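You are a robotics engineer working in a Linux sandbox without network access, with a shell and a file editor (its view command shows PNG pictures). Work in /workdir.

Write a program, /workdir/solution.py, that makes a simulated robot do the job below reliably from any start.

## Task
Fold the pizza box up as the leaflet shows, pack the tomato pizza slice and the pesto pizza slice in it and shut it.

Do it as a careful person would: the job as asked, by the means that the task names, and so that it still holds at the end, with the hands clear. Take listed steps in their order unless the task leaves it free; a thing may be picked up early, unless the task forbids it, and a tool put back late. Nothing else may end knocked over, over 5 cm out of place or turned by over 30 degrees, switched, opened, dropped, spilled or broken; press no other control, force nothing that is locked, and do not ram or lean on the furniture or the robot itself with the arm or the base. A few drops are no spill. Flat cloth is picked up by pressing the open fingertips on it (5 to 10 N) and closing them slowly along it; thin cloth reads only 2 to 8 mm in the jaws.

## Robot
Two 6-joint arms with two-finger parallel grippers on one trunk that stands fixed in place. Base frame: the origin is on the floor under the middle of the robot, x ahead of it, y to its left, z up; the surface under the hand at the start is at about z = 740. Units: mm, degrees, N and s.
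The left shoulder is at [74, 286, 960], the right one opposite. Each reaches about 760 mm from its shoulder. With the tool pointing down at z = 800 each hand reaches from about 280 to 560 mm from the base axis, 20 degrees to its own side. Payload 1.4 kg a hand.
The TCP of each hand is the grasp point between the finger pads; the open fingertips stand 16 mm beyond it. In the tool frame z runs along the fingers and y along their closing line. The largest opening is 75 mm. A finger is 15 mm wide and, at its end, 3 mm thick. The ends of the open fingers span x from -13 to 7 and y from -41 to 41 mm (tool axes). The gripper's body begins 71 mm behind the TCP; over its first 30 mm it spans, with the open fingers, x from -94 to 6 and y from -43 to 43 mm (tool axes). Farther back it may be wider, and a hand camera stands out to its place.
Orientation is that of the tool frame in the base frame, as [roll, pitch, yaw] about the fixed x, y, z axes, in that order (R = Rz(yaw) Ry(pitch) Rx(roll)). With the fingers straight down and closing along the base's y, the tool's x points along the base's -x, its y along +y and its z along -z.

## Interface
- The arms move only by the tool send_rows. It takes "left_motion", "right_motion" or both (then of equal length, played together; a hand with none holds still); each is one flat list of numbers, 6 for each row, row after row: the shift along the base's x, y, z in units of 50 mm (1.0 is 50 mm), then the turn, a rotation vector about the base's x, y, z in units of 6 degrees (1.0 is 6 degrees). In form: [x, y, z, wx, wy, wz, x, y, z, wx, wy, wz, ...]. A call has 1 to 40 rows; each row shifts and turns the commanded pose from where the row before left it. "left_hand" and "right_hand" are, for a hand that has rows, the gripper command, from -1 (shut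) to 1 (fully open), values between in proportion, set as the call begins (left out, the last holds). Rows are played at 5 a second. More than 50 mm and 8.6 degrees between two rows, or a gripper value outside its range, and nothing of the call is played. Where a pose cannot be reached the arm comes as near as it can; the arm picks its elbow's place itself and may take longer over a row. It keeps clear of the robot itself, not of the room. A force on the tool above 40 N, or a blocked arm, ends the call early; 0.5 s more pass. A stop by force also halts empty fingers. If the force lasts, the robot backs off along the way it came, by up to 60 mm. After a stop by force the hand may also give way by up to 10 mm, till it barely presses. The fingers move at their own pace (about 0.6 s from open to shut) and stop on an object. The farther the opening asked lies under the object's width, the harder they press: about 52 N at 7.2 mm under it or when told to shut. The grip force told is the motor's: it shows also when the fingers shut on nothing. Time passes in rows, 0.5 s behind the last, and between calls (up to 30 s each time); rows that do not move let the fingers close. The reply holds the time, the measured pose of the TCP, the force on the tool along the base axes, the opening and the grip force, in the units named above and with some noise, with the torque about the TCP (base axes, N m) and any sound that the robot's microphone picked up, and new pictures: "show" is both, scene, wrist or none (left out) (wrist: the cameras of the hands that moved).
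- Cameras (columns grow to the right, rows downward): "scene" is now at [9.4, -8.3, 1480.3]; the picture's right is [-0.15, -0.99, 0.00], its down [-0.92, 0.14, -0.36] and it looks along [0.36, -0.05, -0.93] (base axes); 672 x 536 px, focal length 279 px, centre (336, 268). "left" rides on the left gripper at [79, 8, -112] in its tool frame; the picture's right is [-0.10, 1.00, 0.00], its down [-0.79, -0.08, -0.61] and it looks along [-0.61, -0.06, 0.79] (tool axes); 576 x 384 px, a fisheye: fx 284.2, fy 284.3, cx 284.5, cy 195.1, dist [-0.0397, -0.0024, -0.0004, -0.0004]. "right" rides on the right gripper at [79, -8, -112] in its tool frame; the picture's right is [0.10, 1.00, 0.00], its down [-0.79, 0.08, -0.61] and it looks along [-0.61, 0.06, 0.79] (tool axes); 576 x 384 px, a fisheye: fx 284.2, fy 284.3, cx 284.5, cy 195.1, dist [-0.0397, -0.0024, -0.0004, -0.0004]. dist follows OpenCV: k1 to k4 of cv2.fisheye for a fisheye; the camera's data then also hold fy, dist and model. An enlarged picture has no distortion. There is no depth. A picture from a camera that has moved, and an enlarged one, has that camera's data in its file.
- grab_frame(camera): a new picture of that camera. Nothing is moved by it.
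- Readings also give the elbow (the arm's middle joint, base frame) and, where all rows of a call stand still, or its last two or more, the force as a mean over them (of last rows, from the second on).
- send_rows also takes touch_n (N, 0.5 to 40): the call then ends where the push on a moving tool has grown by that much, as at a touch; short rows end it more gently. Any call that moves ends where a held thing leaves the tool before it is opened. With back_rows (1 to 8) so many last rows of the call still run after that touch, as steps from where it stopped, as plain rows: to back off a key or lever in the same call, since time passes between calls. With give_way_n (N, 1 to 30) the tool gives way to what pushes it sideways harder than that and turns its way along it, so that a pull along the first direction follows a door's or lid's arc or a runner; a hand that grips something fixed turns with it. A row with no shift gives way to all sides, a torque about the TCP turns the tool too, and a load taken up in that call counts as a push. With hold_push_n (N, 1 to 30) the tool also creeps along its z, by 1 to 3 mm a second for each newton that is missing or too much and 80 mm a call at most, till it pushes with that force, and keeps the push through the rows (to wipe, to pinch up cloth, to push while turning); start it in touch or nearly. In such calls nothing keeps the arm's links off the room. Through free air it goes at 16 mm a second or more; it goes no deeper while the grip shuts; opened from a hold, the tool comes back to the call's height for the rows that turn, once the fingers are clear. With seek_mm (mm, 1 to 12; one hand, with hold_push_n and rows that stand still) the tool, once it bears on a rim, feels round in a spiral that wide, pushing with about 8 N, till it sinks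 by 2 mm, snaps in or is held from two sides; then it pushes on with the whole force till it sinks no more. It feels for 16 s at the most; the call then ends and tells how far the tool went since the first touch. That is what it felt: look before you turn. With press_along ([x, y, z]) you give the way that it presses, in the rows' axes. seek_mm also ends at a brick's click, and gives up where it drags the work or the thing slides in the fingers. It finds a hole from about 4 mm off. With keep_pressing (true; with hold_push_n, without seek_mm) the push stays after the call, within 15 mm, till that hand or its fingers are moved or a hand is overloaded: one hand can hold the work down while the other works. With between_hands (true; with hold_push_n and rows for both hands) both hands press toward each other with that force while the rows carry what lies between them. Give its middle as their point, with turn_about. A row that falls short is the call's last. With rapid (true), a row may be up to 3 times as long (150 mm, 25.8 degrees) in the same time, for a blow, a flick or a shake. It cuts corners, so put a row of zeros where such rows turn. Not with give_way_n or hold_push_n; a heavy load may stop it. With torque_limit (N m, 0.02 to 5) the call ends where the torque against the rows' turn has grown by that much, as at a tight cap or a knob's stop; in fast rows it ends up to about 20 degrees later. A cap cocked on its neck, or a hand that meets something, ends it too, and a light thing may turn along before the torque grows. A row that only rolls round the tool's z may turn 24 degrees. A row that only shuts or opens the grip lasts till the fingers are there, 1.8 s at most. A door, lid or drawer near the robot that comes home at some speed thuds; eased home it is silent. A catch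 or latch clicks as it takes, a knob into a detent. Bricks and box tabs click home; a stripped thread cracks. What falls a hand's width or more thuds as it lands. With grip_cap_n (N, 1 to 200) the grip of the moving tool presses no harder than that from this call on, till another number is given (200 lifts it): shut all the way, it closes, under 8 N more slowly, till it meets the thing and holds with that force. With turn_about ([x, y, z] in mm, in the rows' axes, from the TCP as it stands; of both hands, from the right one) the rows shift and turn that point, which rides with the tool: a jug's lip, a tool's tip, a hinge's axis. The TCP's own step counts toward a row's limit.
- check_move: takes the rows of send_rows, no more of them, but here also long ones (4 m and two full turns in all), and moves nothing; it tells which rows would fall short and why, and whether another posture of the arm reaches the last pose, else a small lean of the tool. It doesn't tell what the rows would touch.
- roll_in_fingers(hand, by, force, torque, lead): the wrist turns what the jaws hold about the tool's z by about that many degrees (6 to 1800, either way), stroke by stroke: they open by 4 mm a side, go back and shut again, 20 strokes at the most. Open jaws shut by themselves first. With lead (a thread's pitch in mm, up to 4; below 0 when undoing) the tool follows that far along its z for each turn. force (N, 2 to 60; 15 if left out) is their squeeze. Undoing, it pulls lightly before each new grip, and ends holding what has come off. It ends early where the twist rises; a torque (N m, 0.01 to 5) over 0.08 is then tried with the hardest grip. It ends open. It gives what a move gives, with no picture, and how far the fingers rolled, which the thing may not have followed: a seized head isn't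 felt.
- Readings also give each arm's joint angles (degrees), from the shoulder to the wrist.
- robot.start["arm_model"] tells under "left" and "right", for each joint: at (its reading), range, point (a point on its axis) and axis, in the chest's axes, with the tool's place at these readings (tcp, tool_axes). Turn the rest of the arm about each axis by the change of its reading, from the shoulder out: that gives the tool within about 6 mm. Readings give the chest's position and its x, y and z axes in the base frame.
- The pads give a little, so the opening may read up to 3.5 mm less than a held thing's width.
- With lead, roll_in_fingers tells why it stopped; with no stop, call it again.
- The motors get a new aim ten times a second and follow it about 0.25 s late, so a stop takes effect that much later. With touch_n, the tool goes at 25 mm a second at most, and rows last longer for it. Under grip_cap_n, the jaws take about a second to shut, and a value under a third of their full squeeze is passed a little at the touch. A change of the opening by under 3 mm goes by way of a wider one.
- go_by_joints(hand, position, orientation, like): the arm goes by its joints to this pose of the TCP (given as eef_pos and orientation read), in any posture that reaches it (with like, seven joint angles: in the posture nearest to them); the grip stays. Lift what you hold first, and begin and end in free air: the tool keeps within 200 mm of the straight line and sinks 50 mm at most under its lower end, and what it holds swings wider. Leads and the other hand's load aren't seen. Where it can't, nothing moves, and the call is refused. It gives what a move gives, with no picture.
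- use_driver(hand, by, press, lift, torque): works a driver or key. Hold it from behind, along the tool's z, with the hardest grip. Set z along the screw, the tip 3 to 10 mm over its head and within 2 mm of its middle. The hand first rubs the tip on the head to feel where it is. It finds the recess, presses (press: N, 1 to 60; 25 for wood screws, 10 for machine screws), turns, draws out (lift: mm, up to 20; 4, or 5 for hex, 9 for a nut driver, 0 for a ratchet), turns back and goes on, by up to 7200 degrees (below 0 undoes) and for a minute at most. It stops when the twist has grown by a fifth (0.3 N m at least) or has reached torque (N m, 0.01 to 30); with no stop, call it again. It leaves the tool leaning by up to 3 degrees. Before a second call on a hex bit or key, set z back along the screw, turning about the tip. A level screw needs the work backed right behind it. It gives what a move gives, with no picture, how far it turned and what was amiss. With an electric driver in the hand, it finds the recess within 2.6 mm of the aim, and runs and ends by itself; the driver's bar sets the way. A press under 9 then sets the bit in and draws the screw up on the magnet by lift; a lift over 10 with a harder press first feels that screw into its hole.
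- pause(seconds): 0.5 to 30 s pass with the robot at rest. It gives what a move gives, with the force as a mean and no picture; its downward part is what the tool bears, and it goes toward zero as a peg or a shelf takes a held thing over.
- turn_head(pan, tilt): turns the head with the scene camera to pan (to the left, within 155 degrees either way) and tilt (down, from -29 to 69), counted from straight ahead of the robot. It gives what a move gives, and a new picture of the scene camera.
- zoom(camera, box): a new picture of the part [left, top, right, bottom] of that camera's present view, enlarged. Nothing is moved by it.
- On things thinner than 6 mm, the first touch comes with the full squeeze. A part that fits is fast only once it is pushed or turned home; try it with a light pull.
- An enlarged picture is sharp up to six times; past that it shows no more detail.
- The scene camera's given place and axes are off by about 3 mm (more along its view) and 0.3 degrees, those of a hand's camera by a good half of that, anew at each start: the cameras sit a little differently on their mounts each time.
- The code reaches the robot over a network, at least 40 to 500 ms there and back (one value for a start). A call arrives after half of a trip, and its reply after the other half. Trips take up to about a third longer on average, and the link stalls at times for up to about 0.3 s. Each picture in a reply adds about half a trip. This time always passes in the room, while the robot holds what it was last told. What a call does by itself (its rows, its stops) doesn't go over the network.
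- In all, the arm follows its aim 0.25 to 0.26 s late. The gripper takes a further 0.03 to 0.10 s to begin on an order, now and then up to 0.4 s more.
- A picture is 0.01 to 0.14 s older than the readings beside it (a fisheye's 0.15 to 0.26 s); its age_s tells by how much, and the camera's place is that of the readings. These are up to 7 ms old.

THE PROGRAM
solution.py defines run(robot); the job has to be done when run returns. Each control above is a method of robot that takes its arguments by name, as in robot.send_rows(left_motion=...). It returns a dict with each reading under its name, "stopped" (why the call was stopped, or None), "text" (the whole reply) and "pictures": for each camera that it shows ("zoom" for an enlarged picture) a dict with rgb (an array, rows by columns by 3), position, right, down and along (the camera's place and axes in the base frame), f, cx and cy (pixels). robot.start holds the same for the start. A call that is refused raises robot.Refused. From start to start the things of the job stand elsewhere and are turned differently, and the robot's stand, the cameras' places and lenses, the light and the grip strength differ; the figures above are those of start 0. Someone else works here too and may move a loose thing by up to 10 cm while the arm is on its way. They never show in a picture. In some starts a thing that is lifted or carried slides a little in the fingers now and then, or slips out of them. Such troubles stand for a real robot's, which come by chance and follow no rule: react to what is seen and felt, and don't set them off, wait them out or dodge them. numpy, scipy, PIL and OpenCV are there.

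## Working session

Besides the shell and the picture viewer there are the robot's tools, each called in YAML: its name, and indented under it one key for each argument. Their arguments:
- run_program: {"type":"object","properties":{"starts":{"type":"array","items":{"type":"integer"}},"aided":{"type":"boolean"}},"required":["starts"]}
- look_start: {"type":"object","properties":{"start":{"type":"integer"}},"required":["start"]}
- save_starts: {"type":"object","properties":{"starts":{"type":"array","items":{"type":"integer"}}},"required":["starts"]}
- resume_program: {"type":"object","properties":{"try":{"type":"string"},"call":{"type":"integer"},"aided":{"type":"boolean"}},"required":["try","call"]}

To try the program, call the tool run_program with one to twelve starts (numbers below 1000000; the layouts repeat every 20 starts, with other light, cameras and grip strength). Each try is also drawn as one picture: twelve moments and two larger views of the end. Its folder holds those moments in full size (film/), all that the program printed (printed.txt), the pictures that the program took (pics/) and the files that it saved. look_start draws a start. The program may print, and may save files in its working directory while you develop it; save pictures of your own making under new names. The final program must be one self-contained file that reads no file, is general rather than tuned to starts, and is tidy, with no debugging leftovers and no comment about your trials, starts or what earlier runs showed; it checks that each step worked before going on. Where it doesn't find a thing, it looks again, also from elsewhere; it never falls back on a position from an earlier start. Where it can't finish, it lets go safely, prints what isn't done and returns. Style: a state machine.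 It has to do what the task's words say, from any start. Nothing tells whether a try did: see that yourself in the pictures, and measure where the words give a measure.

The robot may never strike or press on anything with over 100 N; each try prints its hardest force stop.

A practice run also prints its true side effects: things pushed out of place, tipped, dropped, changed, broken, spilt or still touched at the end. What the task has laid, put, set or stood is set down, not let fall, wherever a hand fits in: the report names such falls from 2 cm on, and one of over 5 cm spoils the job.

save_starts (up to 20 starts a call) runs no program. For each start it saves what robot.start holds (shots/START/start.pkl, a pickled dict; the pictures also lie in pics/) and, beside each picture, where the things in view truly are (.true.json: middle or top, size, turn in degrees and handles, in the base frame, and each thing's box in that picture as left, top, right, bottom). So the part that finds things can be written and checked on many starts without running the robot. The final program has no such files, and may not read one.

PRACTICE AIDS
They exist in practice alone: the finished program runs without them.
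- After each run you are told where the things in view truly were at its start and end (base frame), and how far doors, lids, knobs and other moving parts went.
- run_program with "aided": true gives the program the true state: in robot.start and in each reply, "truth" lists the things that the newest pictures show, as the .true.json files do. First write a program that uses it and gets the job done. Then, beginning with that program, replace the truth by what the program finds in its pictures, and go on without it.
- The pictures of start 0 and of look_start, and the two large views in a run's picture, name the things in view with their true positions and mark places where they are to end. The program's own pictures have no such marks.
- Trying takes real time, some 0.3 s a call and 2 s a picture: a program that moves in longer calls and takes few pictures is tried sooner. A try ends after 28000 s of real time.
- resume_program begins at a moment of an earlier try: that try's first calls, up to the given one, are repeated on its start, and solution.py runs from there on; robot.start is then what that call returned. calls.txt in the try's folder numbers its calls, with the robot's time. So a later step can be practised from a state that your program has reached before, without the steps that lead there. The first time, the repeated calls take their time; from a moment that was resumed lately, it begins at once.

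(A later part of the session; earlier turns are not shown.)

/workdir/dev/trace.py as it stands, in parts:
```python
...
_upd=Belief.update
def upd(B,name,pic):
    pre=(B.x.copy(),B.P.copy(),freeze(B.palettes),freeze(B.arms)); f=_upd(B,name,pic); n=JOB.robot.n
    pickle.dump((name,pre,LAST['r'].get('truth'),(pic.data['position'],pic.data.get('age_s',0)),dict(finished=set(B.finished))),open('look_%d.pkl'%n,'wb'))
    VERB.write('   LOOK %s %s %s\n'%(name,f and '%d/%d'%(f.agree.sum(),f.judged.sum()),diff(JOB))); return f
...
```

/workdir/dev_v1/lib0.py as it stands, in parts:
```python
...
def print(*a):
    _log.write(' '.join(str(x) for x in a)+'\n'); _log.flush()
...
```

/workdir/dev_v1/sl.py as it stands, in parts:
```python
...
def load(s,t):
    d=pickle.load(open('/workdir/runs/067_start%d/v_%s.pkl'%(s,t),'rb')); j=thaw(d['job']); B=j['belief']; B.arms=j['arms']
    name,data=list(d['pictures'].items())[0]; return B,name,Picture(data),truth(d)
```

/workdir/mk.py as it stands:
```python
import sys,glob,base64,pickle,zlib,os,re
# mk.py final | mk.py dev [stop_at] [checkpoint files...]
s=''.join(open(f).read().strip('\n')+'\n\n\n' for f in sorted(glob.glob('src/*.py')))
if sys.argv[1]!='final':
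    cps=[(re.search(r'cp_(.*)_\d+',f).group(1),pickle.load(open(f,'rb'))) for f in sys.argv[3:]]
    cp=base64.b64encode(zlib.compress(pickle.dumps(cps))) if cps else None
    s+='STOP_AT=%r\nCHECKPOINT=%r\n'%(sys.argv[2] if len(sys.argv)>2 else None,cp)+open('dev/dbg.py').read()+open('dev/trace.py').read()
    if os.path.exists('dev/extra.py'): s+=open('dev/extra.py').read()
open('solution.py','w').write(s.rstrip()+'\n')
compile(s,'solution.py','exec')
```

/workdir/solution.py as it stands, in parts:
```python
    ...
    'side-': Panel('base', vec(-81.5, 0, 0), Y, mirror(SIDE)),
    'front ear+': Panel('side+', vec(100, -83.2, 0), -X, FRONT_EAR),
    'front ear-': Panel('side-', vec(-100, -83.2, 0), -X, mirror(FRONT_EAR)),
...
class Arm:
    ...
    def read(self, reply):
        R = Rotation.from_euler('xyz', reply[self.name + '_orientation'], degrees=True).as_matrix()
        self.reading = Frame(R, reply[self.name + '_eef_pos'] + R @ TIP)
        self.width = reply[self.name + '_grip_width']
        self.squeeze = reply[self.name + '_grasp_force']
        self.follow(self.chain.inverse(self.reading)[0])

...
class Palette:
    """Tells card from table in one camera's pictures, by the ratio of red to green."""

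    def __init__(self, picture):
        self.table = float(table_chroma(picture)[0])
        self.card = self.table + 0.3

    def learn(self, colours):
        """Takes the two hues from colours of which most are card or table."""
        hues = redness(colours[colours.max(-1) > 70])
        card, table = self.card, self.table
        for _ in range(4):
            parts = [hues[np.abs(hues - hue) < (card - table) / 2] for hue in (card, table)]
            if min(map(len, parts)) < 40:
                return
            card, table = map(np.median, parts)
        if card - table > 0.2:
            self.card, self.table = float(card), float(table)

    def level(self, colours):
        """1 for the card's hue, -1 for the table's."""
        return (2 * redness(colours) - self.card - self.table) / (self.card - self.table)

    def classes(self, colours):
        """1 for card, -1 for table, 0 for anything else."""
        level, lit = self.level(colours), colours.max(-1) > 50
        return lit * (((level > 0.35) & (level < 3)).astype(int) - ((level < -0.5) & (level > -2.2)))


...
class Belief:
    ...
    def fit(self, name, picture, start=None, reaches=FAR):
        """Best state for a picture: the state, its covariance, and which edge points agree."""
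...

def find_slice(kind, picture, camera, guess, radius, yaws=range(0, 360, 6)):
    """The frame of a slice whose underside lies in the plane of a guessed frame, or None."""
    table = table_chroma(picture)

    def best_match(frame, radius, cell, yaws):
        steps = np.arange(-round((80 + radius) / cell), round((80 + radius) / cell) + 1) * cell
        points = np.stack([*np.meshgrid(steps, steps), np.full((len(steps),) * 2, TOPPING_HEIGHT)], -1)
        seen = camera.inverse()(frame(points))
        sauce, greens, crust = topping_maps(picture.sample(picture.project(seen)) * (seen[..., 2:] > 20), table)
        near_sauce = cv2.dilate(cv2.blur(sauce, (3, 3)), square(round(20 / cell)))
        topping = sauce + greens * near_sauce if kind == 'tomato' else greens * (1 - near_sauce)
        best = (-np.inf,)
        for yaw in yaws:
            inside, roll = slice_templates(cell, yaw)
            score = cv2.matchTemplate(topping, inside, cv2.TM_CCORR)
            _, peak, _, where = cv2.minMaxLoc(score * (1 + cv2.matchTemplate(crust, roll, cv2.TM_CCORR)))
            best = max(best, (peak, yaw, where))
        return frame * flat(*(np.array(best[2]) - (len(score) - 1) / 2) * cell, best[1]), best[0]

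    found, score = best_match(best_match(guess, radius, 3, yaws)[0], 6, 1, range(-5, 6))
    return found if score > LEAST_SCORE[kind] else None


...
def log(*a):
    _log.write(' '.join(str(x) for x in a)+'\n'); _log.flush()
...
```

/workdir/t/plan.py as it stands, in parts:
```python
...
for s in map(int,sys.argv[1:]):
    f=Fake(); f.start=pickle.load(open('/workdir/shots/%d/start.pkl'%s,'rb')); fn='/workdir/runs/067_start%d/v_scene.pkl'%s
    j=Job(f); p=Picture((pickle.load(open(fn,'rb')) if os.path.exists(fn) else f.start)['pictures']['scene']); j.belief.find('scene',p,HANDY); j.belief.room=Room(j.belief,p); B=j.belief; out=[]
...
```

```bash
cd /workdir; python3 - <<'E'
s=open('dev/trace.py').read()
s=s.replace("def upd(B,name,pic):","def upd(B,name,pic,*a):").replace("f=_upd(B,name,pic);","f=_upd(B,name,pic,*a);")
open('dev/trace.py','w').write(s)
E
cat > t/smoke.py <<'E'
# runs solution.py against a purely kinematic stand-in, to catch Python errors
import sys,os,pickle,time
import numpy as np
from scipy.spatial.transform import Rotation as Ro
os.makedirs('/tmp/smoke',exist_ok=True); os.chdir('/tmp/smoke')
G={}; exec(compile(open('/workdir/solution.py').read(),'solution.py','exec'),G)
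class Refused(Exception): pass
class R:
    Refused=Refused
    def __init__(s,k): s.start=pickle.load(open('/workdir/shots/%d/start.pkl'%k,'rb')); s.s=dict(s.start); s.n=0; s.rng=np.random.default_rng(k); s.s.pop('truth',None)
    def rep(s,stop=None): s.n+=1; return dict(s.s,stopped=stop,text='heard: click',pictures=dict(s.start['pictures'],zoom=s.start['pictures']['scene']),time_s=s.n)
    def send_rows(s,**k):
        for h in('left','right'):
            if h+'_hand' in k: s.s[h+'_grip_width']=max(50 if any(f.function=='pick' for f in __import__('inspect').stack(0)) else 2,(k[h+'_hand']+1)*37.5)
            for r in np.reshape(k.get(h+'_motion',[]),(-1,6)):
                assert np.linalg.norm(r[:3])<=1.001 and np.linalg.norm(r[3:])*6<8.6,r
                s.s[h+'_eef_pos']=np.array(s.s[h+'_eef_pos'])+r[:3]*50
                s.s[h+'_orientation']=(Ro.from_rotvec(r[3:]*6,degrees=True)*Ro.from_euler('xyz',s.s[h+'_orientation'],degrees=True)).as_euler('xyz',degrees=True)
        return s.rep('in row 1: force' if s.rng.random()<FAIL else None)
    def __getattr__(s,n): return lambda **k:s.rep()
FAIL=float(os.environ.get('FAIL',0)); B=G['Belief']; fit=B.fit; settle=B.settle
def f(s,name,pic,start=None,reaches=None):
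    if s.room is None: return fit(s,name,pic,start,reaches or G['FAR'])
    P=s.P.copy(); P[:18,:18]=np.eye(18); P[:18,18:]=0; P[18:,:18]=0; x=s.x.copy(); x[4+G['CREASES'].index('top')]+=1.5*(x[4+G['CREASES'].index('top')]<20)*('front ear+' in s.finished)
    return G['Fit'](x,P,np.arange(99),np.random.random(99)>(0.25 if np.random.random()<FAIL*5 else 0),np.ones(99,bool))
B.fit=f; B.settle=lambda s,n,p,f:f; B.mismatch=lambda *a:0; B.search=(lambda o:lambda s,n,p,*a:o(s,n,p,*a) if s.room is None else s.x.copy())(B.search)
G['Arm'].pushing=lambda s:np.array([.1,0,-3.])
def fs(kind,pic,cam,guess,radius,**k): return G['flat'](450,-150-100*(kind=='pesto'),30,752) if radius>300 else guess
G['find_slice']=fs
for k in sys.argv[1:]:
    t=time.time(); r=R(int(k)); G['run'](r); print('start',k,'calls',r.n,'%.0fs'%(time.time()-t))
    if os.path.exists('log.txt') and '_log' in G: os.system("grep -a '==' log.txt | awk '{printf \"%s:%s \",$1,$3}'; echo")
E
python3 mk.py dev -; cd t; (timeout 500 python3 smoke.py 6 2>&1 | tail -8 | cut -c1-300); (FAIL=0.01 timeout 500 python3 smoke.py 2 2>&1 | tail -12 | cut -c1-300)
```

```text
3:survey 6:calibrate 132:side_walls 172:ears 249:front_wall 411:lid_edges 425:back_wall 465:packing 495:shut 
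start 6 calls 495 5s
3:survey 6:calibrate 135:side_walls 152:recover 153:survey 158:calibrate 158:recover 160:survey 163:calibrate 163:recover 165:survey 168:calibrate 168:recover 170:survey 173:calibrate 173:recover 175:survey 178:calibrate 178:recover 180:survey 183:calibrate 
ears: the arm stopped: in row 1: force
ears: no place is found for the box where the hands reach
ears: no place is found for the box where the hands reach
ears: no place is found for the box where the hands reach
ears: no place is found for the box where the hands reach
ears: no place is found for the box where the hands reach
ears: no place is found for the box where the hands reach
Not done: the ears are not folded in; the front wall is not rolled in with its tabs home; the wings and the flap of the lid are not folded; the back wall is not up; the slices are not both packed; the lid is not shut.
start 2 calls 183 5s
```

run_program:
  starts: [1,2,7,8,14,12,18,15]
  aided: true

```text
start 1: the program ran to its end; ended at 1173 s after 335 calls; force stops 1, the hardest at 40 N; side effects: none; picture: runs/073_start1/film.png
truly, at the start (base frame, mm): pizza box middle [470.0, 170.0, 741.0], turned 14.0 degrees; tomato pizza slice middle [509.0, -116.0, 763.0], turned 141.0 degrees; pizza box inside top [470.0, 171.0, 743.0], turned 14.0 degrees; pesto pizza slice middle [442.0, -190.0, 763.0], turned 134.0 degrees; pizza box left side middle [373.0, 146.0, 741.0], turned to 0.0 degrees (shut 90.0, open 0.0); pizza box left back ear middle [348.0, 247.0, 741.0], turned to 0.0 degrees (shut 90.0, open 0.0); pizza box back wall middle [445.0, 272.0, 741.0], turned to -0.0 degrees (shut 90.0, open 0.0); pizza box left front ear middle [398.0, 43.0, 741.0], turned to 0.0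 degrees (shut 90.0, open 0.0); pizza box left lid wing middle [332.0, 350.0, 741.0], turned to 0.0 degrees (shut 90.0, open 0.0); pizza box front wall middle [495.0, 67.0, 741.0], turned to -0.0 degrees (shut 90.0, open 0.0); pizza box lid middle [421.0, 369.0, 741.0], turned to 0.0 degrees (shut 90.0, open 0.0); pizza box wall top middle [500.0, 46.0, 741.0], turned to 0.0 degrees (shut 90.0, open 0.0); pizza box right side middle [567.0, 193.0, 741.0], turned to 0.0 degrees (shut 90.0, open 0.0); pizza box right back ear middle [542.0, 295.0, 741.0], turned to 0.0 degrees (shut 90.0, open 0.0); pizza box inner wall middle [505.0, 25.0, 741.0], turned to 0.0 degrees (shut 90.0, open 0.0); pizza box right lid wing middle [509.0, 393.0, 741.0], turned to 0.0 degrees (shut 90.0, open 0.0)
truly, at the end (base frame, mm): pizza box middle [339.0, -201.0, 763.0], turned 9.0 degrees; tomato pizza slice middle [518.0, -105.0, 763.0], turned 128.0 degrees; pizza box inside top [338.0, -199.0, 764.0], turned 9.0 degrees; pesto pizza slice middle [442.0, -190.0, 763.0], turned 133.0 degrees; pizza box wall top middle [345.0, -308.0, 798.0], turned to 56.0 degrees (shut 90.0, open 0.0); pizza box inner wall middle [341.0, -289.0, 802.0], turned to 64.1 degrees (shut 90.0, open 0.0); pizza box left front ear middle [288.0, -293.0, 769.0], turned to 87.5 degrees (shut 90.0, open 0.0); pizza box front wall middle [348.0, -298.0, 780.0], turned to 52.1 degrees (shut 90.0, open 0.0); pizza box left side middle [255.0, -213.0, 759.0], turned to 86.6 degrees (shut 90.0, open 0.0); beaker ring middle [407.0, -739.0, 748.0], turned -82.0 degrees; pizza box right side middle [412.0, -189.0, 802.0], turned to 87.3 degrees (shut 90.0, open 0.0); slim beaker middle [550.0, -690.0, 796.0],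 turned -90.0 degrees; pizza box left back ear middle [263.0, -126.0, 763.0], turned to 87.0 degrees (shut 90.0, open 0.0)
truly, parts that move: pizza box left side turns from 90 (shut) to 0 (open) degrees: 0 at the start, 0 to 144.7 on the way, 86.6 at the end; pizza box left back ear turns from 90 (shut) to 0 (open) degrees: 0 at the start, -25 to 147.3 on the way, 87 at the end; pizza box back wall turns from 90 (shut) to 0 (open) degrees: -0 at the start, -1.1 to 2.1 on the way, -0.2 at the end; pizza box left front ear turns from 90 (shut) to 0 (open) degrees: 0 at the start, -25 to 149.7 on the way, 87.5 at the end; pizza box left lid wing turns from 90 (shut) to 0 (open) degrees: 0 at the start, 0 to 0.1 on the way, 0.1 at the end; pizza box front wall turns from 90 (shut) to 0 (open) degrees: -0 at the start, -0 to 90.7 on the way, 52.1 at the end; pizza box lid turns from 90 (shut) to 0 (open) degrees: 0 at the start, -0.4 to 2 on the way, -0 at the end; pizza box wall top turns from 90 (shut) to 0 (open) degrees: 0 at the start, 0 to 98.3 on the way, 56 at the end
front_wall: the arm stopped: stopped in row 2 (right hand): the force on the tool passed its limit at 40 N (the readings are from after the stop); the commanded pose is now the measured one
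front_wall: the left camera does not show the box as expected
front_wall: the left camera does not show the box as expected
front_wall: the left camera does not show the box as expected
front_wall: no place is found for the box where the hands reach
front_wall: no place is found for the box where the hands reach
front_wall: no place is found for the box where the hands reach
Not done: the front wall is not rolled in with its tabs home; the wings and the flap of the lid are not folded; the back wall is not up; the slices are not both packed; the lid is not shut.

start 2: the program ran to its end; ended at 1554 s after 571 calls; force stops 1, the hardest at 40 N; side effects: none; picture: runs/073_start2/film.png
truly, at the start (base frame, mm): pizza box middle [384.0, 166.0, 741.0], turned 21.0 degrees; tomato pizza slice middle [326.0, -122.0, 763.0], turned 117.0 degrees; pizza box inside top [383.0, 168.0, 743.0], turned 21.0 degrees; pesto pizza slice middle [234.0, -162.0, 763.0], turned 110.0 degrees; serving board middle [280.0, -142.0, 746.0], turned 114.0 degrees; pizza box back wall middle [347.0, 265.0, 741.0], turned to -0.0 degrees (shut 90.0, open 0.0); pizza box left side middle [290.0, 131.0, 741.0], turned to 0.0 degrees (shut 90.0, open 0.0); pizza box left back ear middle [254.0, 229.0, 741.0], turned to 0.0 degrees (shut 90.0, open 0.0); pizza box left front ear middle [327.0, 32.0, 741.0], turned to 0.0 degrees (shut 90.0, open 0.0); pizza box right side middle [478.0, 201.0, 741.0], turned to 0.0 degrees (shut 90.0, open 0.0); pizza box right back ear middle [441.0, 299.0, 741.0], turned to 0.0 degrees (shut 90.0, open 0.0); pizza box front wall middle [421.0, 67.0, 741.0], turned to -0.0 degrees (shut 90.0, open 0.0); pizza box lid middle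 [312.0, 358.0, 741.0], turned to 0.0 degrees (shut 90.0, open 0.0); pizza box wall top middle [428.0, 47.0, 741.0], turned to 0.0 degrees (shut 90.0, open 0.0); pizza box inner wall middle [436.0, 27.0, 741.0], turned to 0.0 degrees (shut 90.0, open 0.0); pizza box left lid wing middle [226.0, 329.0, 741.0], turned to 0.0 degrees (shut 90.0, open 0.0)
truly, at the end (base frame, mm): pizza box middle [350.0, 101.0, 741.0], turned 10.0 degrees; tomato pizza slice middle [385.0, 107.0, 754.0], turned -80.0 degrees; pizza box inside top [349.0, 103.0, 743.0], turned 10.0 degrees; pesto pizza slice middle [313.0, 99.0, 754.0], turned 100.0 degrees; slim beaker middle [400.0, -640.0, 796.0], turned -90.0 degrees; beaker ring middle [257.0, -689.0, 748.0], turned -82.0 degrees; spacer tube middle [430.0, -750.0, 790.0], turned -90.0 degrees; pizza box back wall middle [334.0, 188.0, 760.0], turned to 86.4 degrees (shut 90.0, open 0.0); pizza box left back ear middle [275.0, 173.0, 760.0], turned to 89.2 degrees (shut 90.0, open 0.0); pizza box right back ear middle [394.0, 194.0, 760.0], turned to 89.2 degrees (shut 90.0, open 0.0); serving board middle [280.0, -142.0, 746.0], turned 114.0 degrees
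truly, parts that move: pizza box back wall turns from 90 (shut) to 0 (open) degrees: -0 at the start, -0.8 to 90.7 on the way, 86.4 at the end; pizza box left side turns from 90 (shut) to 0 (open) degrees: 0 at the start, 0 to 144.2 on the way, 89.5 at the end; pizza box left back ear turns from 90 (shut) to 0 (open) degrees: 0 at the start, -23.7 to 147.8 on the way, 89.2 at the end; pizza box left front ear turns from 90 (shut) to 0 (open) degrees: 0 at the start, -23.8 to 149.5 on the way, 89.5 at the end; pizza box right side turns from 90 (shut) to 0 (open) degrees: 0 at the start, 0 to 149.8 on the way, 89.6 at the end; pizza box right back ear turns from 90 (shut) to 0 (open) degrees: 0 at the start, -43.2 to 148.4 on the way, 89.2 at the end; pizza box front wall turns from 90 (shut) to 0 (open) degrees: -0 at the start, -0 to 90.7 on the way, 89.2 at the end; pizza box lid turns from 90 (shut) to 0 (open) degrees: 0 at the start, -0.6 to 96.1 on the way, 95.9 at the end

start 7: the program ran to its end; ended at 4101 s after 1718 calls; force stops 4, the hardest at 40 N; side effects: none; picture: runs/073_start7/film.png
truly, at the start (base frame, mm): pizza box middle [251.0, 49.0, 741.0], turned -23.0 degrees; tomato pizza slice middle [309.0, -332.0, 763.0], turned 17.0 degrees; pizza box inside top [251.0, 51.0, 743.0], turned -23.0 degrees; pesto pizza slice middle [286.0, -235.0, 763.0], turned 10.0 degrees; serving board middle [297.0, -283.0, 746.0], turned 14.0 degrees; pizza box lid flap middle [367.0, 327.0, 741.0], turned to 0.0 degrees (shut 90.0, open 0.0); pizza box left lid wing middle [247.0, 276.0, 741.0], turned to 0.0 degrees (shut 90.0, open 0.0); pizza box lid middle [330.0, 238.0, 741.0], turned to 0.0 degrees (shut 90.0, open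 0.0); pizza box right front ear middle [301.0, -87.0, 741.0], turned to 0.0 degrees (shut 90.0, open 0.0); pizza box right lid wing middle [415.0, 206.0, 741.0], turned to 0.0 degrees (shut 90.0, open 0.0); pizza box inner wall middle [193.0, -88.0, 741.0], turned to 0.0 degrees (shut 90.0, open 0.0); pizza box left back ear middle [199.0, 184.0, 741.0], turned to 0.0 degrees (shut 90.0, open 0.0); pizza box wall top middle [201.0, -68.0, 741.0], turned to 0.0 degrees (shut 90.0, open 0.0); pizza box back wall middle [291.0, 146.0, 741.0], turned to -0.0 degrees (shut 90.0, open 0.0); pizza box front wall middle [210.0, -48.0, 741.0], turned to -0.0 degrees (shut 90.0, open 0.0); pizza box right side middle [343.0, 10.0, 741.0], turned to 0.0 degrees (shut 90.0, open 0.0)
truly, at the end (base frame, mm): pizza box middle [345.0, 105.0, 742.0], turned -1.0 degrees; tomato pizza slice middle [309.0, -332.0, 763.0], turned 17.0 degrees; pizza box inside top [345.0, 106.0, 743.0], turned -1.0 degrees; pesto pizza slice middle [286.0, -235.0, 763.0], turned 10.0 degrees; pizza box right lid wing middle [438.0, 312.0, 742.0], turned to 1.2 degrees (shut 90.0, open 0.0); pizza box lid middle [347.0, 310.0, 741.0], turned to 0.0 degrees (shut 90.0, open 0.0); pizza box lid flap middle [348.0, 405.0, 742.0], turned to 0.6 degrees (shut 90.0, open 0.0); pizza box right back ear middle [407.0, 190.0, 760.0], turned to 82.1 degrees (shut 90.0, open 0.0); pizza box back wall middle [346.0, 210.0, 742.0], turned to -0.0 degrees (shut 90.0, open 0.0); pizza box left lid wing middle [271.0, 313.0, 755.0], turned to 93.1 degrees (shut 90.0, open 0.0); pizza box left back ear middle [285.0, 189.0, 760.0], turned to 87.0 degrees (shut 90.0, open 0.0); pizza box right side middle [427.0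, 104.0, 760.0], turned to 88.1 degrees (shut 90.0, open 0.0); pizza box left side middle [263.0, 105.0, 760.0], turned to 90.3 degrees (shut 90.0, open 0.0); pizza box wall top middle [344.0, 21.0, 779.0], turned to 81.2 degrees (shut 90.0, open 0.0); leaflet middle [589.0, 42.0, 873.0], turned -96.0 degrees; serving board middle [297.0, -283.0, 746.0], turned 14.0 degrees
truly, parts that move: pizza box lid flap turns from 90 (shut) to 0 (open) degrees: 0 at the start, 0 to 0.7 on the way, 0.6 at the end; pizza box left lid wing turns from 90 (shut) to 0 (open) degrees: 0 at the start, 0 to 158.2 on the way, 93.1 at the end; pizza box lid turns from 90 (shut) to 0 (open) degrees: 0 at the start, -0.3 to 0.3 on the way, 0 at the end; pizza box right front ear turns from 90 (shut) to 0 (open) degrees: 0 at the start, -25.3 to 147.2 on the way, 89.4 at the end; pizza box right lid wing turns from 90 (shut) to 0 (open) degrees: 0 at the start, -0.3 to 4 on the way, 1.2 at the end; pizza box inner wall turns from 90 (shut) to 0 (open) degrees: 0 at the start, -1.3 to 111.7 on the way, 97.6 at the end; pizza box left back ear turns from 90 (shut) to 0 (open) degrees: 0 at the start, -13.4 to 148.8 on the way, 87 at the end; pizza box wall top turns from 90 (shut) to 0 (open) degrees: 0 at the start, 0 to 98.2 on the way, 81.2 at the end
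lid_edges: the wing+ does not stay up
lid_edges: the wing+ does not stay up
lid_edges: the wing+ does not stay up
lid_edges: the wing+ does not stay up
lid_edges: the wing+ does not stay up
lid_edges: the wing+ does not stay up
lid_edges: the wing+ does not stay up
Not done: the wings and the flap of the lid are not folded; the back wall is not up; the slices are not both packed; the lid is not shut.

start 8: the program ran to its end; ended at 1464 s after 481 calls; force stops 1, the hardest at 40 N; side effects: none; picture: runs/073_start8/film.png
truly, at the start (base frame, mm): pizza box middle [290.0, 194.0, 741.0], turned 49.0 degrees; tomato pizza slice middle [433.0, -151.0, 763.0], turned -104.0 degrees; pizza box inside top [289.0, 195.0, 743.0], turned 49.0 degrees; pesto pizza slice middle [529.0, -180.0, 763.0], turned -111.0 degrees; slim beaker middle [400.0, -690.0, 796.0], turned -90.0 degrees; pizza box left side middle [224.0, 118.0, 741.0], turned to 0.0 degrees (shut 90.0, open 0.0); pizza box front wall middle [369.0, 124.0, 741.0], turned to -0.0 degrees (shut 90.0, open 0.0); pizza box wall top middle [386.0, 110.0, 741.0], turned to 0.0 degrees (shut 90.0, open 0.0); pizza box left front ear middle [304.0, 49.0, 741.0], turned to 0.0 degrees (shut 90.0, open 0.0); pizza box right side middle [356.0, 269.0, 741.0], turned to 0.0 degrees (shut 90.0, open 0.0); pizza box back wall middle [211.0, 263.0, 741.0], turned to -0.0 degrees (shut 90.0, open 0.0); pizza box inner wall middle [402.0, 96.0, 741.0], turned to 0.0 degrees (shut 90.0, open 0.0); pizza box left back ear middle [146.0, 188.0, 741.0], turned to 0.0 degrees (shut 90.0, open 0.0); pizza box right front ear middle [436.0, 199.0, 741.0], turned to 0.0 degrees (shut 90.0, open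 0.0); pizza box right back ear middle [277.0, 338.0, 741.0], turned to 0.0 degrees (shut 90.0, open 0.0); beaker ring middle [257.0, -739.0, 748.0], turned -82.0 degrees
truly, at the end (base frame, mm): pizza box middle [348.0, 98.0, 741.0], turned 3.0 degrees; tomato pizza slice middle [385.0, 97.0, 754.0], turned -87.0 degrees; pizza box inside top [348.0, 100.0, 743.0], turned 3.0 degrees; pesto pizza slice middle [313.0, 101.0, 754.0], turned -87.0 degrees; slim beaker middle [400.0, -690.0, 796.0], turned -90.0 degrees; beaker ring middle [257.0, -739.0, 748.0], turned -82.0 degrees; pizza box left back ear middle [284.0, 179.0, 760.0], turned to 89.2 degrees (shut 90.0, open 0.0); pizza box back wall middle [344.0, 186.0, 760.0], turned to 86.8 degrees (shut 90.0, open 0.0); spacer tube middle [430.0, -800.0, 790.0], turned -90.0 degrees; pizza box right back ear middle [404.0, 185.0, 760.0], turned to 89.2 degrees (shut 90.0, open 0.0); leaflet middle [616.0, 362.0, 873.0], turned -84.0 degrees
truly, parts that move: pizza box left side turns from 90 (shut) to 0 (open) degrees: 0 at the start, 0 to 144.8 on the way, 89.5 at the end; pizza box front wall turns from 90 (shut) to 0 (open) degrees: -0 at the start, -0 to 90.7 on the way, 89.2 at the end; pizza box wall top turns from 90 (shut) to 0 (open) degrees: 0 at the start, 0 to 98.4 on the way, 81.3 at the end; pizza box left front ear turns from 90 (shut) to 0 (open) degrees: 0 at the start, -25.3 to 150.9 on the way, 89.5 at the end; pizza box right side turns from 90 (shut) to 0 (open) degrees: 0 at the start, 0 to 148.7 on the way, 89.5 at the end; pizza box back wall turns from 90 (shut) to 0 (open) degrees: -0 at the start, -1.2 to 90.7 on the way, 86.8 at the end; pizza box inner wall turns from 90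 (shut) to 0 (open) degrees: 0 at the start, -1.4 to 110 on the way, 97.5 at the end; pizza box left back ear turns from 90 (shut) to 0 (open) degrees: 0 at the start, -25.3 to 146.6 on the way, 89.2 at the end

start 14: the program ran to its end; ended at 1518 s after 487 calls; force stops 1, the hardest at 40 N; side effects: none; picture: runs/073_start14/film.png
truly, at the start (base frame, mm): pizza box middle [363.0, 202.0, 741.0], turned -16.0 degrees; tomato pizza slice middle [617.0, -100.0, 763.0], turned 61.0 degrees; pizza box inside top [363.0, 203.0, 743.0], turned -16.0 degrees; pesto pizza slice middle [532.0, -48.0, 763.0], turned 54.0 degrees; slim beaker middle [500.0, -640.0, 796.0], turned -90.0 degrees; pizza box left side middle [266.0, 229.0, 741.0], turned to 0.0 degrees (shut 90.0, open 0.0); pizza box left front ear middle [238.0, 127.0, 741.0], turned to 0.0 degrees (shut 90.0, open 0.0); pizza box front wall middle [334.0, 100.0, 741.0], turned to -0.0 degrees (shut 90.0, open 0.0); pizza box wall top middle [328.0, 79.0, 741.0], turned to 0.0 degrees (shut 90.0, open 0.0); beaker ring middle [357.0, -689.0, 748.0], turned -82.0 degrees; pizza box inner wall middle [322.0, 59.0, 741.0], turned to 0.0 degrees (shut 90.0, open 0.0); pizza box left back ear middle [295.0, 330.0, 741.0], turned to 0.0 degrees (shut 90.0, open 0.0); pizza box back wall middle [392.0, 303.0, 741.0], turned to -0.0 degrees (shut 90.0, open 0.0); pizza box right side middle [459.0, 174.0, 741.0], turned to 0.0 degrees (shut 90.0, open 0.0); pizza box right front ear middle [430.0, 72.0, 741.0], turned to 0.0 degrees (shut 90.0, open 0.0); pizza box right back ear middle [487.0, 275.0, 741.0], turned to 0.0 degrees (shut 90.0, open 0.0)
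truly, at the end (base frame, mm): pizza box middle [343.0, 107.0, 741.0], turned 0.0 degrees; tomato pizza slice middle [617.0, -100.0, 763.0], turned 61.0 degrees; pizza box inside top [343.0, 109.0, 743.0], turned 0.0 degrees; pesto pizza slice middle [532.0, -48.0, 763.0], turned 54.0 degrees; pizza box inner wall middle [344.0, 17.0, 779.0], turned to 74.6 degrees (shut 90.0, open 0.0); pizza box wall top middle [344.0, -1.0, 774.0], turned to 49.3 degrees (shut 90.0, open 0.0); pizza box right back ear middle [404.0, 191.0, 760.0], turned to 88.4 degrees (shut 90.0, open 0.0); pizza box left back ear middle [282.0, 192.0, 760.0], turned to 84.1 degrees (shut 90.0, open 0.0); pizza box right side middle [425.0, 107.0, 760.0], turned to 88.6 degrees (shut 90.0, open 0.0); pizza box back wall middle [343.0, 212.0, 742.0], turned to 0.0 degrees (shut 90.0, open 0.0); pizza box front wall middle [344.0, 9.0, 756.0], turned to 52.5 degrees (shut 90.0, open 0.0); pizza box left side middle [261.0, 107.0, 760.0], turned to 88.1 degrees (shut 90.0, open 0.0); pizza box right front ear middle [403.0, 23.0, 760.0], turned to 86.6 degrees (shut 90.0, open 0.0); pizza box left front ear middle [284.0, 22.0, 761.0], turned to 87.2 degrees (shut 90.0, open 0.0); pizza box lid middle [343.0, 312.0, 742.0], turned to -0.0 degrees (shut 90.0, open 0.0); pizza box right lid wing middle [434.0, 315.0, 742.0], turned to 0.2 degrees (shut 90.0, open 0.0)
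truly, parts that move: pizza box left side turns from 90 (shut) to 0 (open) degrees: 0 at the start, 0 to 147.1 on the way, 88.1 at the end; pizza box left front ear turns from 90 (shut) to 0 (open) degrees: 0 at the start, -31.7 to 150 on the way, 87.2 at the end; pizza box front wall turns from 90 (shut) to 0 (open) degrees: -0 at the start, -0 to 90.8 on the way, 52.5 at the end; pizza box wall top turns from 90 (shut) to 0 (open) degrees: 0 at the start, 0 to 98.3 on the way, 49.3 at the end; pizza box inner wall turns from 90 (shut) to 0 (open) degrees: 0 at the start, -1.5 to 134.8 on the way, 74.6 at the end; pizza box left back ear turns from 90 (shut) to 0 (open) degrees: 0 at the start, -31.7 to 142 on the way, 84.1 at the end; pizza box back wall turns from 90 (shut) to 0 (open) degrees: -0 at the start, -1 to 0.7 on the way, 0 at the end; pizza box right side turns from 90 (shut) to 0 (open) degrees: 0 at the start, 0 to 147.9 on the way, 88.6 at the end
front_wall: the front wall has not stayed rolled in
front_wall: the front wall has not stayed rolled in
front_wall: the front wall has not stayed rolled in
front_wall: the front wall has not stayed rolled in
front_wall: the front wall has not stayed rolled in
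front_wall: the front wall has not stayed rolled in
front_wall: the front wall has not stayed rolled in
Not done: the front wall is not rolled in with its tabs home; the wings and the flap of the lid are not folded; the back wall is not up; the slices are not both packed; the lid is not shut.

start 12: the program ran to its end; ended at 1981 s after 723 calls; force stops 8, the hardest at 40 N; side effects: none; picture: runs/073_start12/film.png
truly, at the start (base frame, mm): pizza box middle [413.0, 233.0, 741.0], turned -30.0 degrees; tomato pizza slice middle [512.0, -158.0, 763.0], turned -128.0 degrees; pizza box inside top [414.0, 234.0, 743.0], turned -30.0 degrees; pesto pizza slice middle [587.0, -223.0, 763.0], turned -135.0 degrees; pizza box inner wall middle [339.0, 104.0, 741.0], turned to 0.0 degrees (shut 90.0, open 0.0); pizza box wall top middle [350.0, 122.0, 741.0], turned to 0.0 degrees (shut 90.0, open 0.0); pizza box front wall middle [360.0, 141.0, 741.0], turned to -0.0 degrees (shut 90.0, open 0.0); pizza box left front ear middle [273.0, 190.0, 741.0], turned to 0.0 degrees (shut 90.0, open 0.0); pizza box right front ear middle [447.0, 91.0, 741.0], turned to 0.0 degrees (shut 90.0, open 0.0); pizza box left side middle [326.0, 283.0, 741.0], turned to 0.0 degrees (shut 90.0, open 0.0); pizza box right side middle [500.0, 183.0, 741.0], turned to 0.0 degrees (shut 90.0, open 0.0); pizza box back wall middle [465.0, 324.0, 741.0], turned to -0.0 degrees (shut 90.0, open 0.0); slim beaker middle [450.0, -690.0, 796.0], turned -90.0 degrees; pizza box left back ear middle [378.0, 373.0, 741.0], turned to 0.0 degrees (shut 90.0, open 0.0); beaker ring middle [307.0, -739.0, 748.0], turned -82.0 degrees; pizza box right back ear middle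 [551.0, 274.0, 741.0], turned to 0.0 degrees (shut 90.0, open 0.0)
truly, at the end (base frame, mm): pizza box middle [321.0, 163.0, 741.0], turned -2.0 degrees; tomato pizza slice middle [360.0, 160.0, 754.0], turned -93.0 degrees; pizza box inside top [321.0, 164.0, 743.0], turned -2.0 degrees; pesto pizza slice middle [358.0, 166.0, 775.0], turned -91.0 degrees; pizza box lid flap middle [330.0, 410.0, 875.0], turned to 54.0 degrees (shut 90.0, open 0.0); pizza box left lid wing middle [251.0, 341.0, 825.0], turned to 89.9 degrees (shut 90.0, open 0.0); pizza box lid middle [328.0, 344.0, 812.0], turned to -0.6 degrees (shut 90.0, open 0.0); pizza box right lid wing middle [404.0, 336.0, 825.0], turned to 93.2 degrees (shut 90.0, open 0.0); pizza box left back ear middle [264.0, 249.0, 760.0], turned to 88.6 degrees (shut 90.0, open 0.0); pizza box back wall middle [325.0, 264.0, 753.0], turned to 37.1 degrees (shut 90.0, open 0.0); beaker ring middle [307.0, -739.0, 748.0], turned -82.0 degrees; slim beaker middle [450.0, -690.0, 796.0], turned -90.0 degrees; pizza box right back ear middle [385.0, 244.0, 760.0], turned to 88.9 degrees (shut 90.0, open 0.0); pizza box left side middle [239.0, 166.0, 760.0], turned to 88.1 degrees (shut 90.0, open 0.0); spacer tube middle [480.0, -800.0, 790.0], turned -90.0 degrees; pizza box right side middle [403.0, 160.0, 760.0], turned to 89.9 degrees (shut 90.0, open 0.0)
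truly, parts that move: pizza box inner wall turns from 90 (shut) to 0 (open) degrees: 0 at the start, -1.3 to 109.6 on the way, 97.8 at the end; pizza box wall top turns from 90 (shut) to 0 (open) degrees: 0 at the start, 0 to 98.3 on the way, 80.9 at the end; pizza box front wall turns from 90 (shut) to 0 (open) degrees: -0 at the start, -0 to 90.7 on the way, 89.2 at the end; pizza box left front ear turns from 90 (shut) to 0 (open) degrees: 0 at the start, -19.7 to 149.8 on the way, 89.4 at the end; pizza box right front ear turns from 90 (shut) to 0 (open) degrees: 0 at the start, -36.1 to 148.6 on the way, 89.5 at the end; pizza box left side turns from 90 (shut) to 0 (open) degrees: 0 at the start, 0 to 145.5 on the way, 88.1 at the end; pizza box right side turns from 90 (shut) to 0 (open) degrees: 0 at the start, 0 to 148.1 on the way, 89.9 at the end; pizza box back wall turns from 90 (shut) to 0 (open) degrees: -0 at the start, -1.3 to 82.5 on the way, 37.1 at the end
lid_edges: the arm fell short of a pose
packing: the tomato slice is not where it was
packing: a slice is not found
packing: a slice is not found
packing: a slice is not found
packing: a slice is not found
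packing: a slice is not found
packing: a slice is not found
Not done: the slices are not both packed; the lid is not shut.

start 18: the program ran to its end; ended at 1642 s after 528 calls; force stops 2, the hardest at 40 N; side effects: none; picture: runs/073_start18/film.png
truly, at the start (base frame, mm): pizza box middle [452.0, 62.0, 741.0], turned -13.0 degrees; tomato pizza slice middle [501.0, -224.0, 763.0], turned 92.0 degrees; pizza box inside top [452.0, 64.0, 743.0], turned -13.0 degrees; pesto pizza slice middle [401.0, -222.0, 763.0], turned 85.0 degrees; serving board middle [451.0, -223.0, 746.0], turned 89.0 degrees; pizza box inner wall middle [419.0, -83.0, 741.0], turned to 0.0 degrees (shut 90.0, open 0.0); pizza box wall top middle [424.0, -62.0, 741.0], turned to 0.0 degrees (shut 90.0, open 0.0); pizza box front wall middle [429.0, -40.0, 741.0], turned to -0.0 degrees (shut 90.0, open 0.0); pizza box left front ear middle [331.0, -19.0, 741.0], turned to 0.0 degrees (shut 90.0, open 0.0); pizza box left lid wing middle [409.0, 285.0, 741.0], turned to 0.0 degrees (shut 90.0, open 0.0); pizza box right front ear middle [526.0, -63.0, 741.0], turned to 0.0 degrees (shut 90.0, open 0.0); pizza box lid flap middle [519.0, 356.0, 741.0], turned to 0.0 degrees (shut 90.0, open 0.0); pizza box left back ear middle [378.0, 186.0, 741.0], turned to 0.0 degrees (shut 90.0, open 0.0); pizza box lid middle [497.0, 262.0, 741.0], turned to 0.0 degrees (shut 90.0, open 0.0); pizza box left side middle [354.0, 85.0, 741.0], turned to 0.0 degrees (shut 90.0, open 0.0); pizza box right side middle [550.0, 40.0, 741.0], turned to 0.0 degrees (shut 90.0, open 0.0)
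truly, at the end (base frame, mm): pizza box middle [365.0, 117.0, 741.0], turned -2.0 degrees; tomato pizza slice middle [402.0, 118.0, 754.0], turned 88.0 degrees; pizza box inside top [365.0, 119.0, 743.0], turned -2.0 degrees; pesto pizza slice middle [329.0, 121.0, 754.0], turned 88.0 degrees; pizza box left back ear middle [307.0, 203.0, 760.0], turned to 89.2 degrees (shut 90.0, open 0.0); pizza box back wall middle [367.0, 205.0, 760.0], turned to 86.4 degrees (shut 90.0, open 0.0); pizza box right back ear middle [428.0, 199.0, 760.0], turned to 89.2 degrees (shut 90.0, open 0.0); serving board middle [451.0, -223.0, 746.0], turned 89.0 degrees; pizza box left lid wing middle [288.0, 125.0, 761.0], turned to 89.2 degrees (shut 90.0, open 0.0); pizza box left side middle [283.0, 120.0, 760.0], turned to 89.5 degrees (shut 90.0, open 0.0); pizza box lid middle [365.0, 125.0, 775.0], turned to 95.9 degrees (shut 90.0, open 0.0); beaker ring middle [406.0, -839.0, 748.0], turned -82.0 degrees
truly, parts that move: pizza box inner wall turns from 90 (shut) to 0 (open) degrees: 0 at the start, -1.5 to 110 on the way, 97.8 at the end; pizza box wall top turns from 90 (shut) to 0 (open) degrees: 0 at the start, 0 to 98.3 on the way, 81 at the end; pizza box front wall turns from 90 (shut) to 0 (open) degrees: -0 at the start, -0.1 to 90.7 on the way, 89.2 at the end; pizza box left front ear turns from 90 (shut) to 0 (open) degrees: 0 at the start, -27.9 to 149.7 on the way, 89.5 at the end; pizza box left lid wing turns from 90 (shut) to 0 (open) degrees: 0 at the start, 0 to 155.4 on the way, 89.2 at the end; pizza box right front ear turns from 90 (shut) to 0 (open) degrees: 0 at the start, -27.9 to 149.3 on the way, 89.4 at the end; pizza box lid flap turns from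 90 (shut) to 0 (open) degrees: 0 at the start, 0 to 109.2 on the way, 83.4 at the end; pizza box left back ear turns from 90 (shut) to 0 (open) degrees: 0 at the start, -27.9 to 148.6 on the way, 89.2 at the end

start 15: the program ran to its end; ended at 2239 s after 908 calls; force stops 3, the hardest at 40 N; side effects: none; picture: runs/073_start15/film.png
truly, at the start (base frame, mm): pizza box middle [342.0, 265.0, 741.0], turned -7.0 degrees; tomato pizza slice middle [589.0, -79.0, 763.0], turned 75.0 degrees; pizza box inside top [342.0, 267.0, 743.0], turned -7.0 degrees; pesto pizza slice middle [494.0, -47.0, 763.0], turned 68.0 degrees; pizza box left side middle [242.0, 277.0, 741.0], turned to 0.0 degrees (shut 90.0, open 0.0); pizza box front wall middle [330.0, 161.0, 741.0], turned to -0.0 degrees (shut 90.0, open 0.0); pizza box left front ear middle [230.0, 171.0, 741.0], turned to 0.0 degrees (shut 90.0, open 0.0); pizza box wall top middle [327.0, 139.0, 741.0], turned to 0.0 degrees (shut 90.0, open 0.0); pizza box back wall middle [354.0, 370.0, 741.0], turned to -0.0 degrees (shut 90.0, open 0.0); pizza box inner wall middle [325.0, 118.0, 741.0], turned to 0.0 degrees (shut 90.0, open 0.0); pizza box right side middle [441.0, 254.0, 741.0], turned to 0.0 degrees (shut 90.0, open 0.0); pizza box left back ear middle [254.0, 380.0, 741.0], turned to 0.0 degrees (shut 90.0, open 0.0); pizza box right front ear middle [429.0, 149.0, 741.0], turned to 0.0 degrees (shut 90.0, open 0.0); pizza box right back ear middle [453.0, 358.0, 741.0], turned to 0.0 degrees (shut 90.0, open 0.0); pizza box lid middle [365.0, 469.0, 741.0], turned to 0.0 degrees (shut 90.0, open 0.0); pizza box left lid wing middle [275.0, 482.0, 741.0], turned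 to 0.0 degrees (shut 90.0, open 0.0)
truly, at the end (base frame, mm): pizza box middle [343.0, 94.0, 741.0], turned 1.0 degrees; tomato pizza slice middle [378.0, 99.0, 754.0], turned 92.0 degrees; pizza box inside top [343.0, 95.0, 743.0], turned 1.0 degrees; pesto pizza slice middle [311.0, 95.0, 754.0], turned 93.0 degrees; beaker ring middle [357.0, -689.0, 748.0], turned -82.0 degrees; slim beaker middle [500.0, -640.0, 796.0], turned -90.0 degrees; pizza box left back ear middle [281.0, 176.0, 760.0], turned to 89.2 degrees (shut 90.0, open 0.0); pizza box back wall middle [341.0, 181.0, 760.0], turned to 86.4 degrees (shut 90.0, open 0.0); pizza box right back ear middle [402.0, 179.0, 760.0], turned to 89.2 degrees (shut 90.0, open 0.0); spacer tube middle [530.0, -750.0, 790.0], turned -90.0 degrees
truly, parts that move: pizza box left side turns from 90 (shut) to 0 (open) degrees: 0 at the start, 0 to 144.8 on the way, 89.6 at the end; pizza box front wall turns from 90 (shut) to 0 (open) degrees: -0 at the start, -0.1 to 90.8 on the way, 89.2 at the end; pizza box left front ear turns from 90 (shut) to 0 (open) degrees: 0 at the start, -25.2 to 149.5 on the way, 89.5 at the end; pizza box wall top turns from 90 (shut) to 0 (open) degrees: 0 at the start, 0 to 98.2 on the way, 81.2 at the end; pizza box back wall turns from 90 (shut) to 0 (open) degrees: -0 at the start, -0.8 to 90.7 on the way, 86.4 at the end; pizza box inner wall turns from 90 (shut) to 0 (open) degrees: 0 at the start, -0.9 to 110.5 on the way, 97.5 at the end; pizza box right side turns from 90 (shut) to 0 (open) degrees: 0 at the start, 0 to 146.7 on the way, 89.5 at the end; pizza box left back ear turns from 90 (shut) to 0 (open) degrees: 0 at the start, -25.2 to 146.2 on the way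, 89.2 at the end
lid_edges: the wing+ does not stay up
lid_edges: the wing+ does not stay up
packing: the tomato slice is not in the fingers
```

```bash
cd /workdir; for s in 1 14; do sh L 073_start$s | grep -v NOTE | grep -A9 "== ears" | cut -c1-140 | head -1;  sh L 073_start$s | grep -v NOTE | grep  -B1 "TROUBLE" | head -7 | cut -c1-160; done; grep -n "roll_front" runs/073_start14/verb.txt | head -1; grep -n "roll_front" runs/073_start1/verb.txt | head -1
```

```text
169 == ears t=552 T(395,91,1,-43,0) be+=84 be-=88 fe+=88 fe-=90 d(1,5,1) 
249 shift [405 160 -12] goal [390. 120.] -10 -> [391 121 -10]
275 TROUBLE in front_wall [front_wall:1893, roll_front:1472] the arm stopped: stopped in row 2 (right hand): the force on the tool passed its limit at
--
289 == calibrate t=859 T(265,-449,168,-35,27) d(-101,568,211) front 6/84 inner -2/77 top 17/63
300 TROUBLE in front_wall [shift:2013, shift_box:1225, look:1102] the left camera does not show the box as expected
--
308 == calibrate t=966 T(339,-201,22,9,15) d(-175,312,166) front 6/52 inner -7/64 top 11/56
191 == ears t=670 T(359,100,1,-5,0) be+=89 be-=85 fe+=87 fe-=90 d(-5,2,1) 
247 top (left, -1, 0) 12->14 true 15 -1 [365 106 -6] d(5,-4,0) 
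274 TROUBLE in front_wall [front_wall:1893, roll_front:1475, check_front:1484] the front wall has not stayed rolled in
--
283 == calibrate t=922 T(360,112,1,-6,0) d(1,2,0) inner 53/65 top 66/56
308 TROUBLE in front_wall [front_wall:1893, roll_front:1475, check_front:1484] the front wall has not stayed rolled in
--
317 == calibrate t=1025 T(361,115,0,-6,0) d(2,3,1) 
338:252 roll_front:1461 l[-3 43 -3] w0.0 g43 F[  0   0 -19] r[   0 -164    1] w0.0 g43 F[ 0  3 -4] T(360,110,0,-6,0) be+=89 be-=84 fe+=87 fe-=89 side+=88 side-=88 top=13
344:255 roll_front:1461 l[-3 40 -2] w0.3 g40 F[  0   0 -19] r[   0 -161    3] w0.1 g40 F[ 0  2 -3] T(386,118,0,-9,0) be+=83 be-=87 fe+=88 fe-=89 inner=2 side+=87 side-=87 top=13
```

```bash
cd /workdir; ls; wc -l src/*; ls runs | tail -20
```

```text
L
S
V
b.sh
dev
dev_v1
geo.py
m.png
mk.py
mont.py
pics
rect.py
runs
shots
solution.py
src
src_v1
src_v2
src_v3
src_v4
start0
t
   99 src/a_geometry.py
   97 src/b_blank.py
  193 src/c_arm.py
  400 src/d_sight.py
   60 src/e_room.py
   50 src/e_slices.py
  206 src/f_motion.py
  132 src/g_places.py
  256 src/h_folds.py
  126 src/i_lid.py
  170 src/j_pack.py
  116 src/k_job.py
 1905 total
071_start2
071_start6
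071_start7
071_start8
072_start1
072_start12
072_start14
072_start15
072_start18
072_start2
072_start7
072_start8
073_start1
073_start12
073_start14
073_start15
073_start18
073_start2
073_start7
073_start8
```

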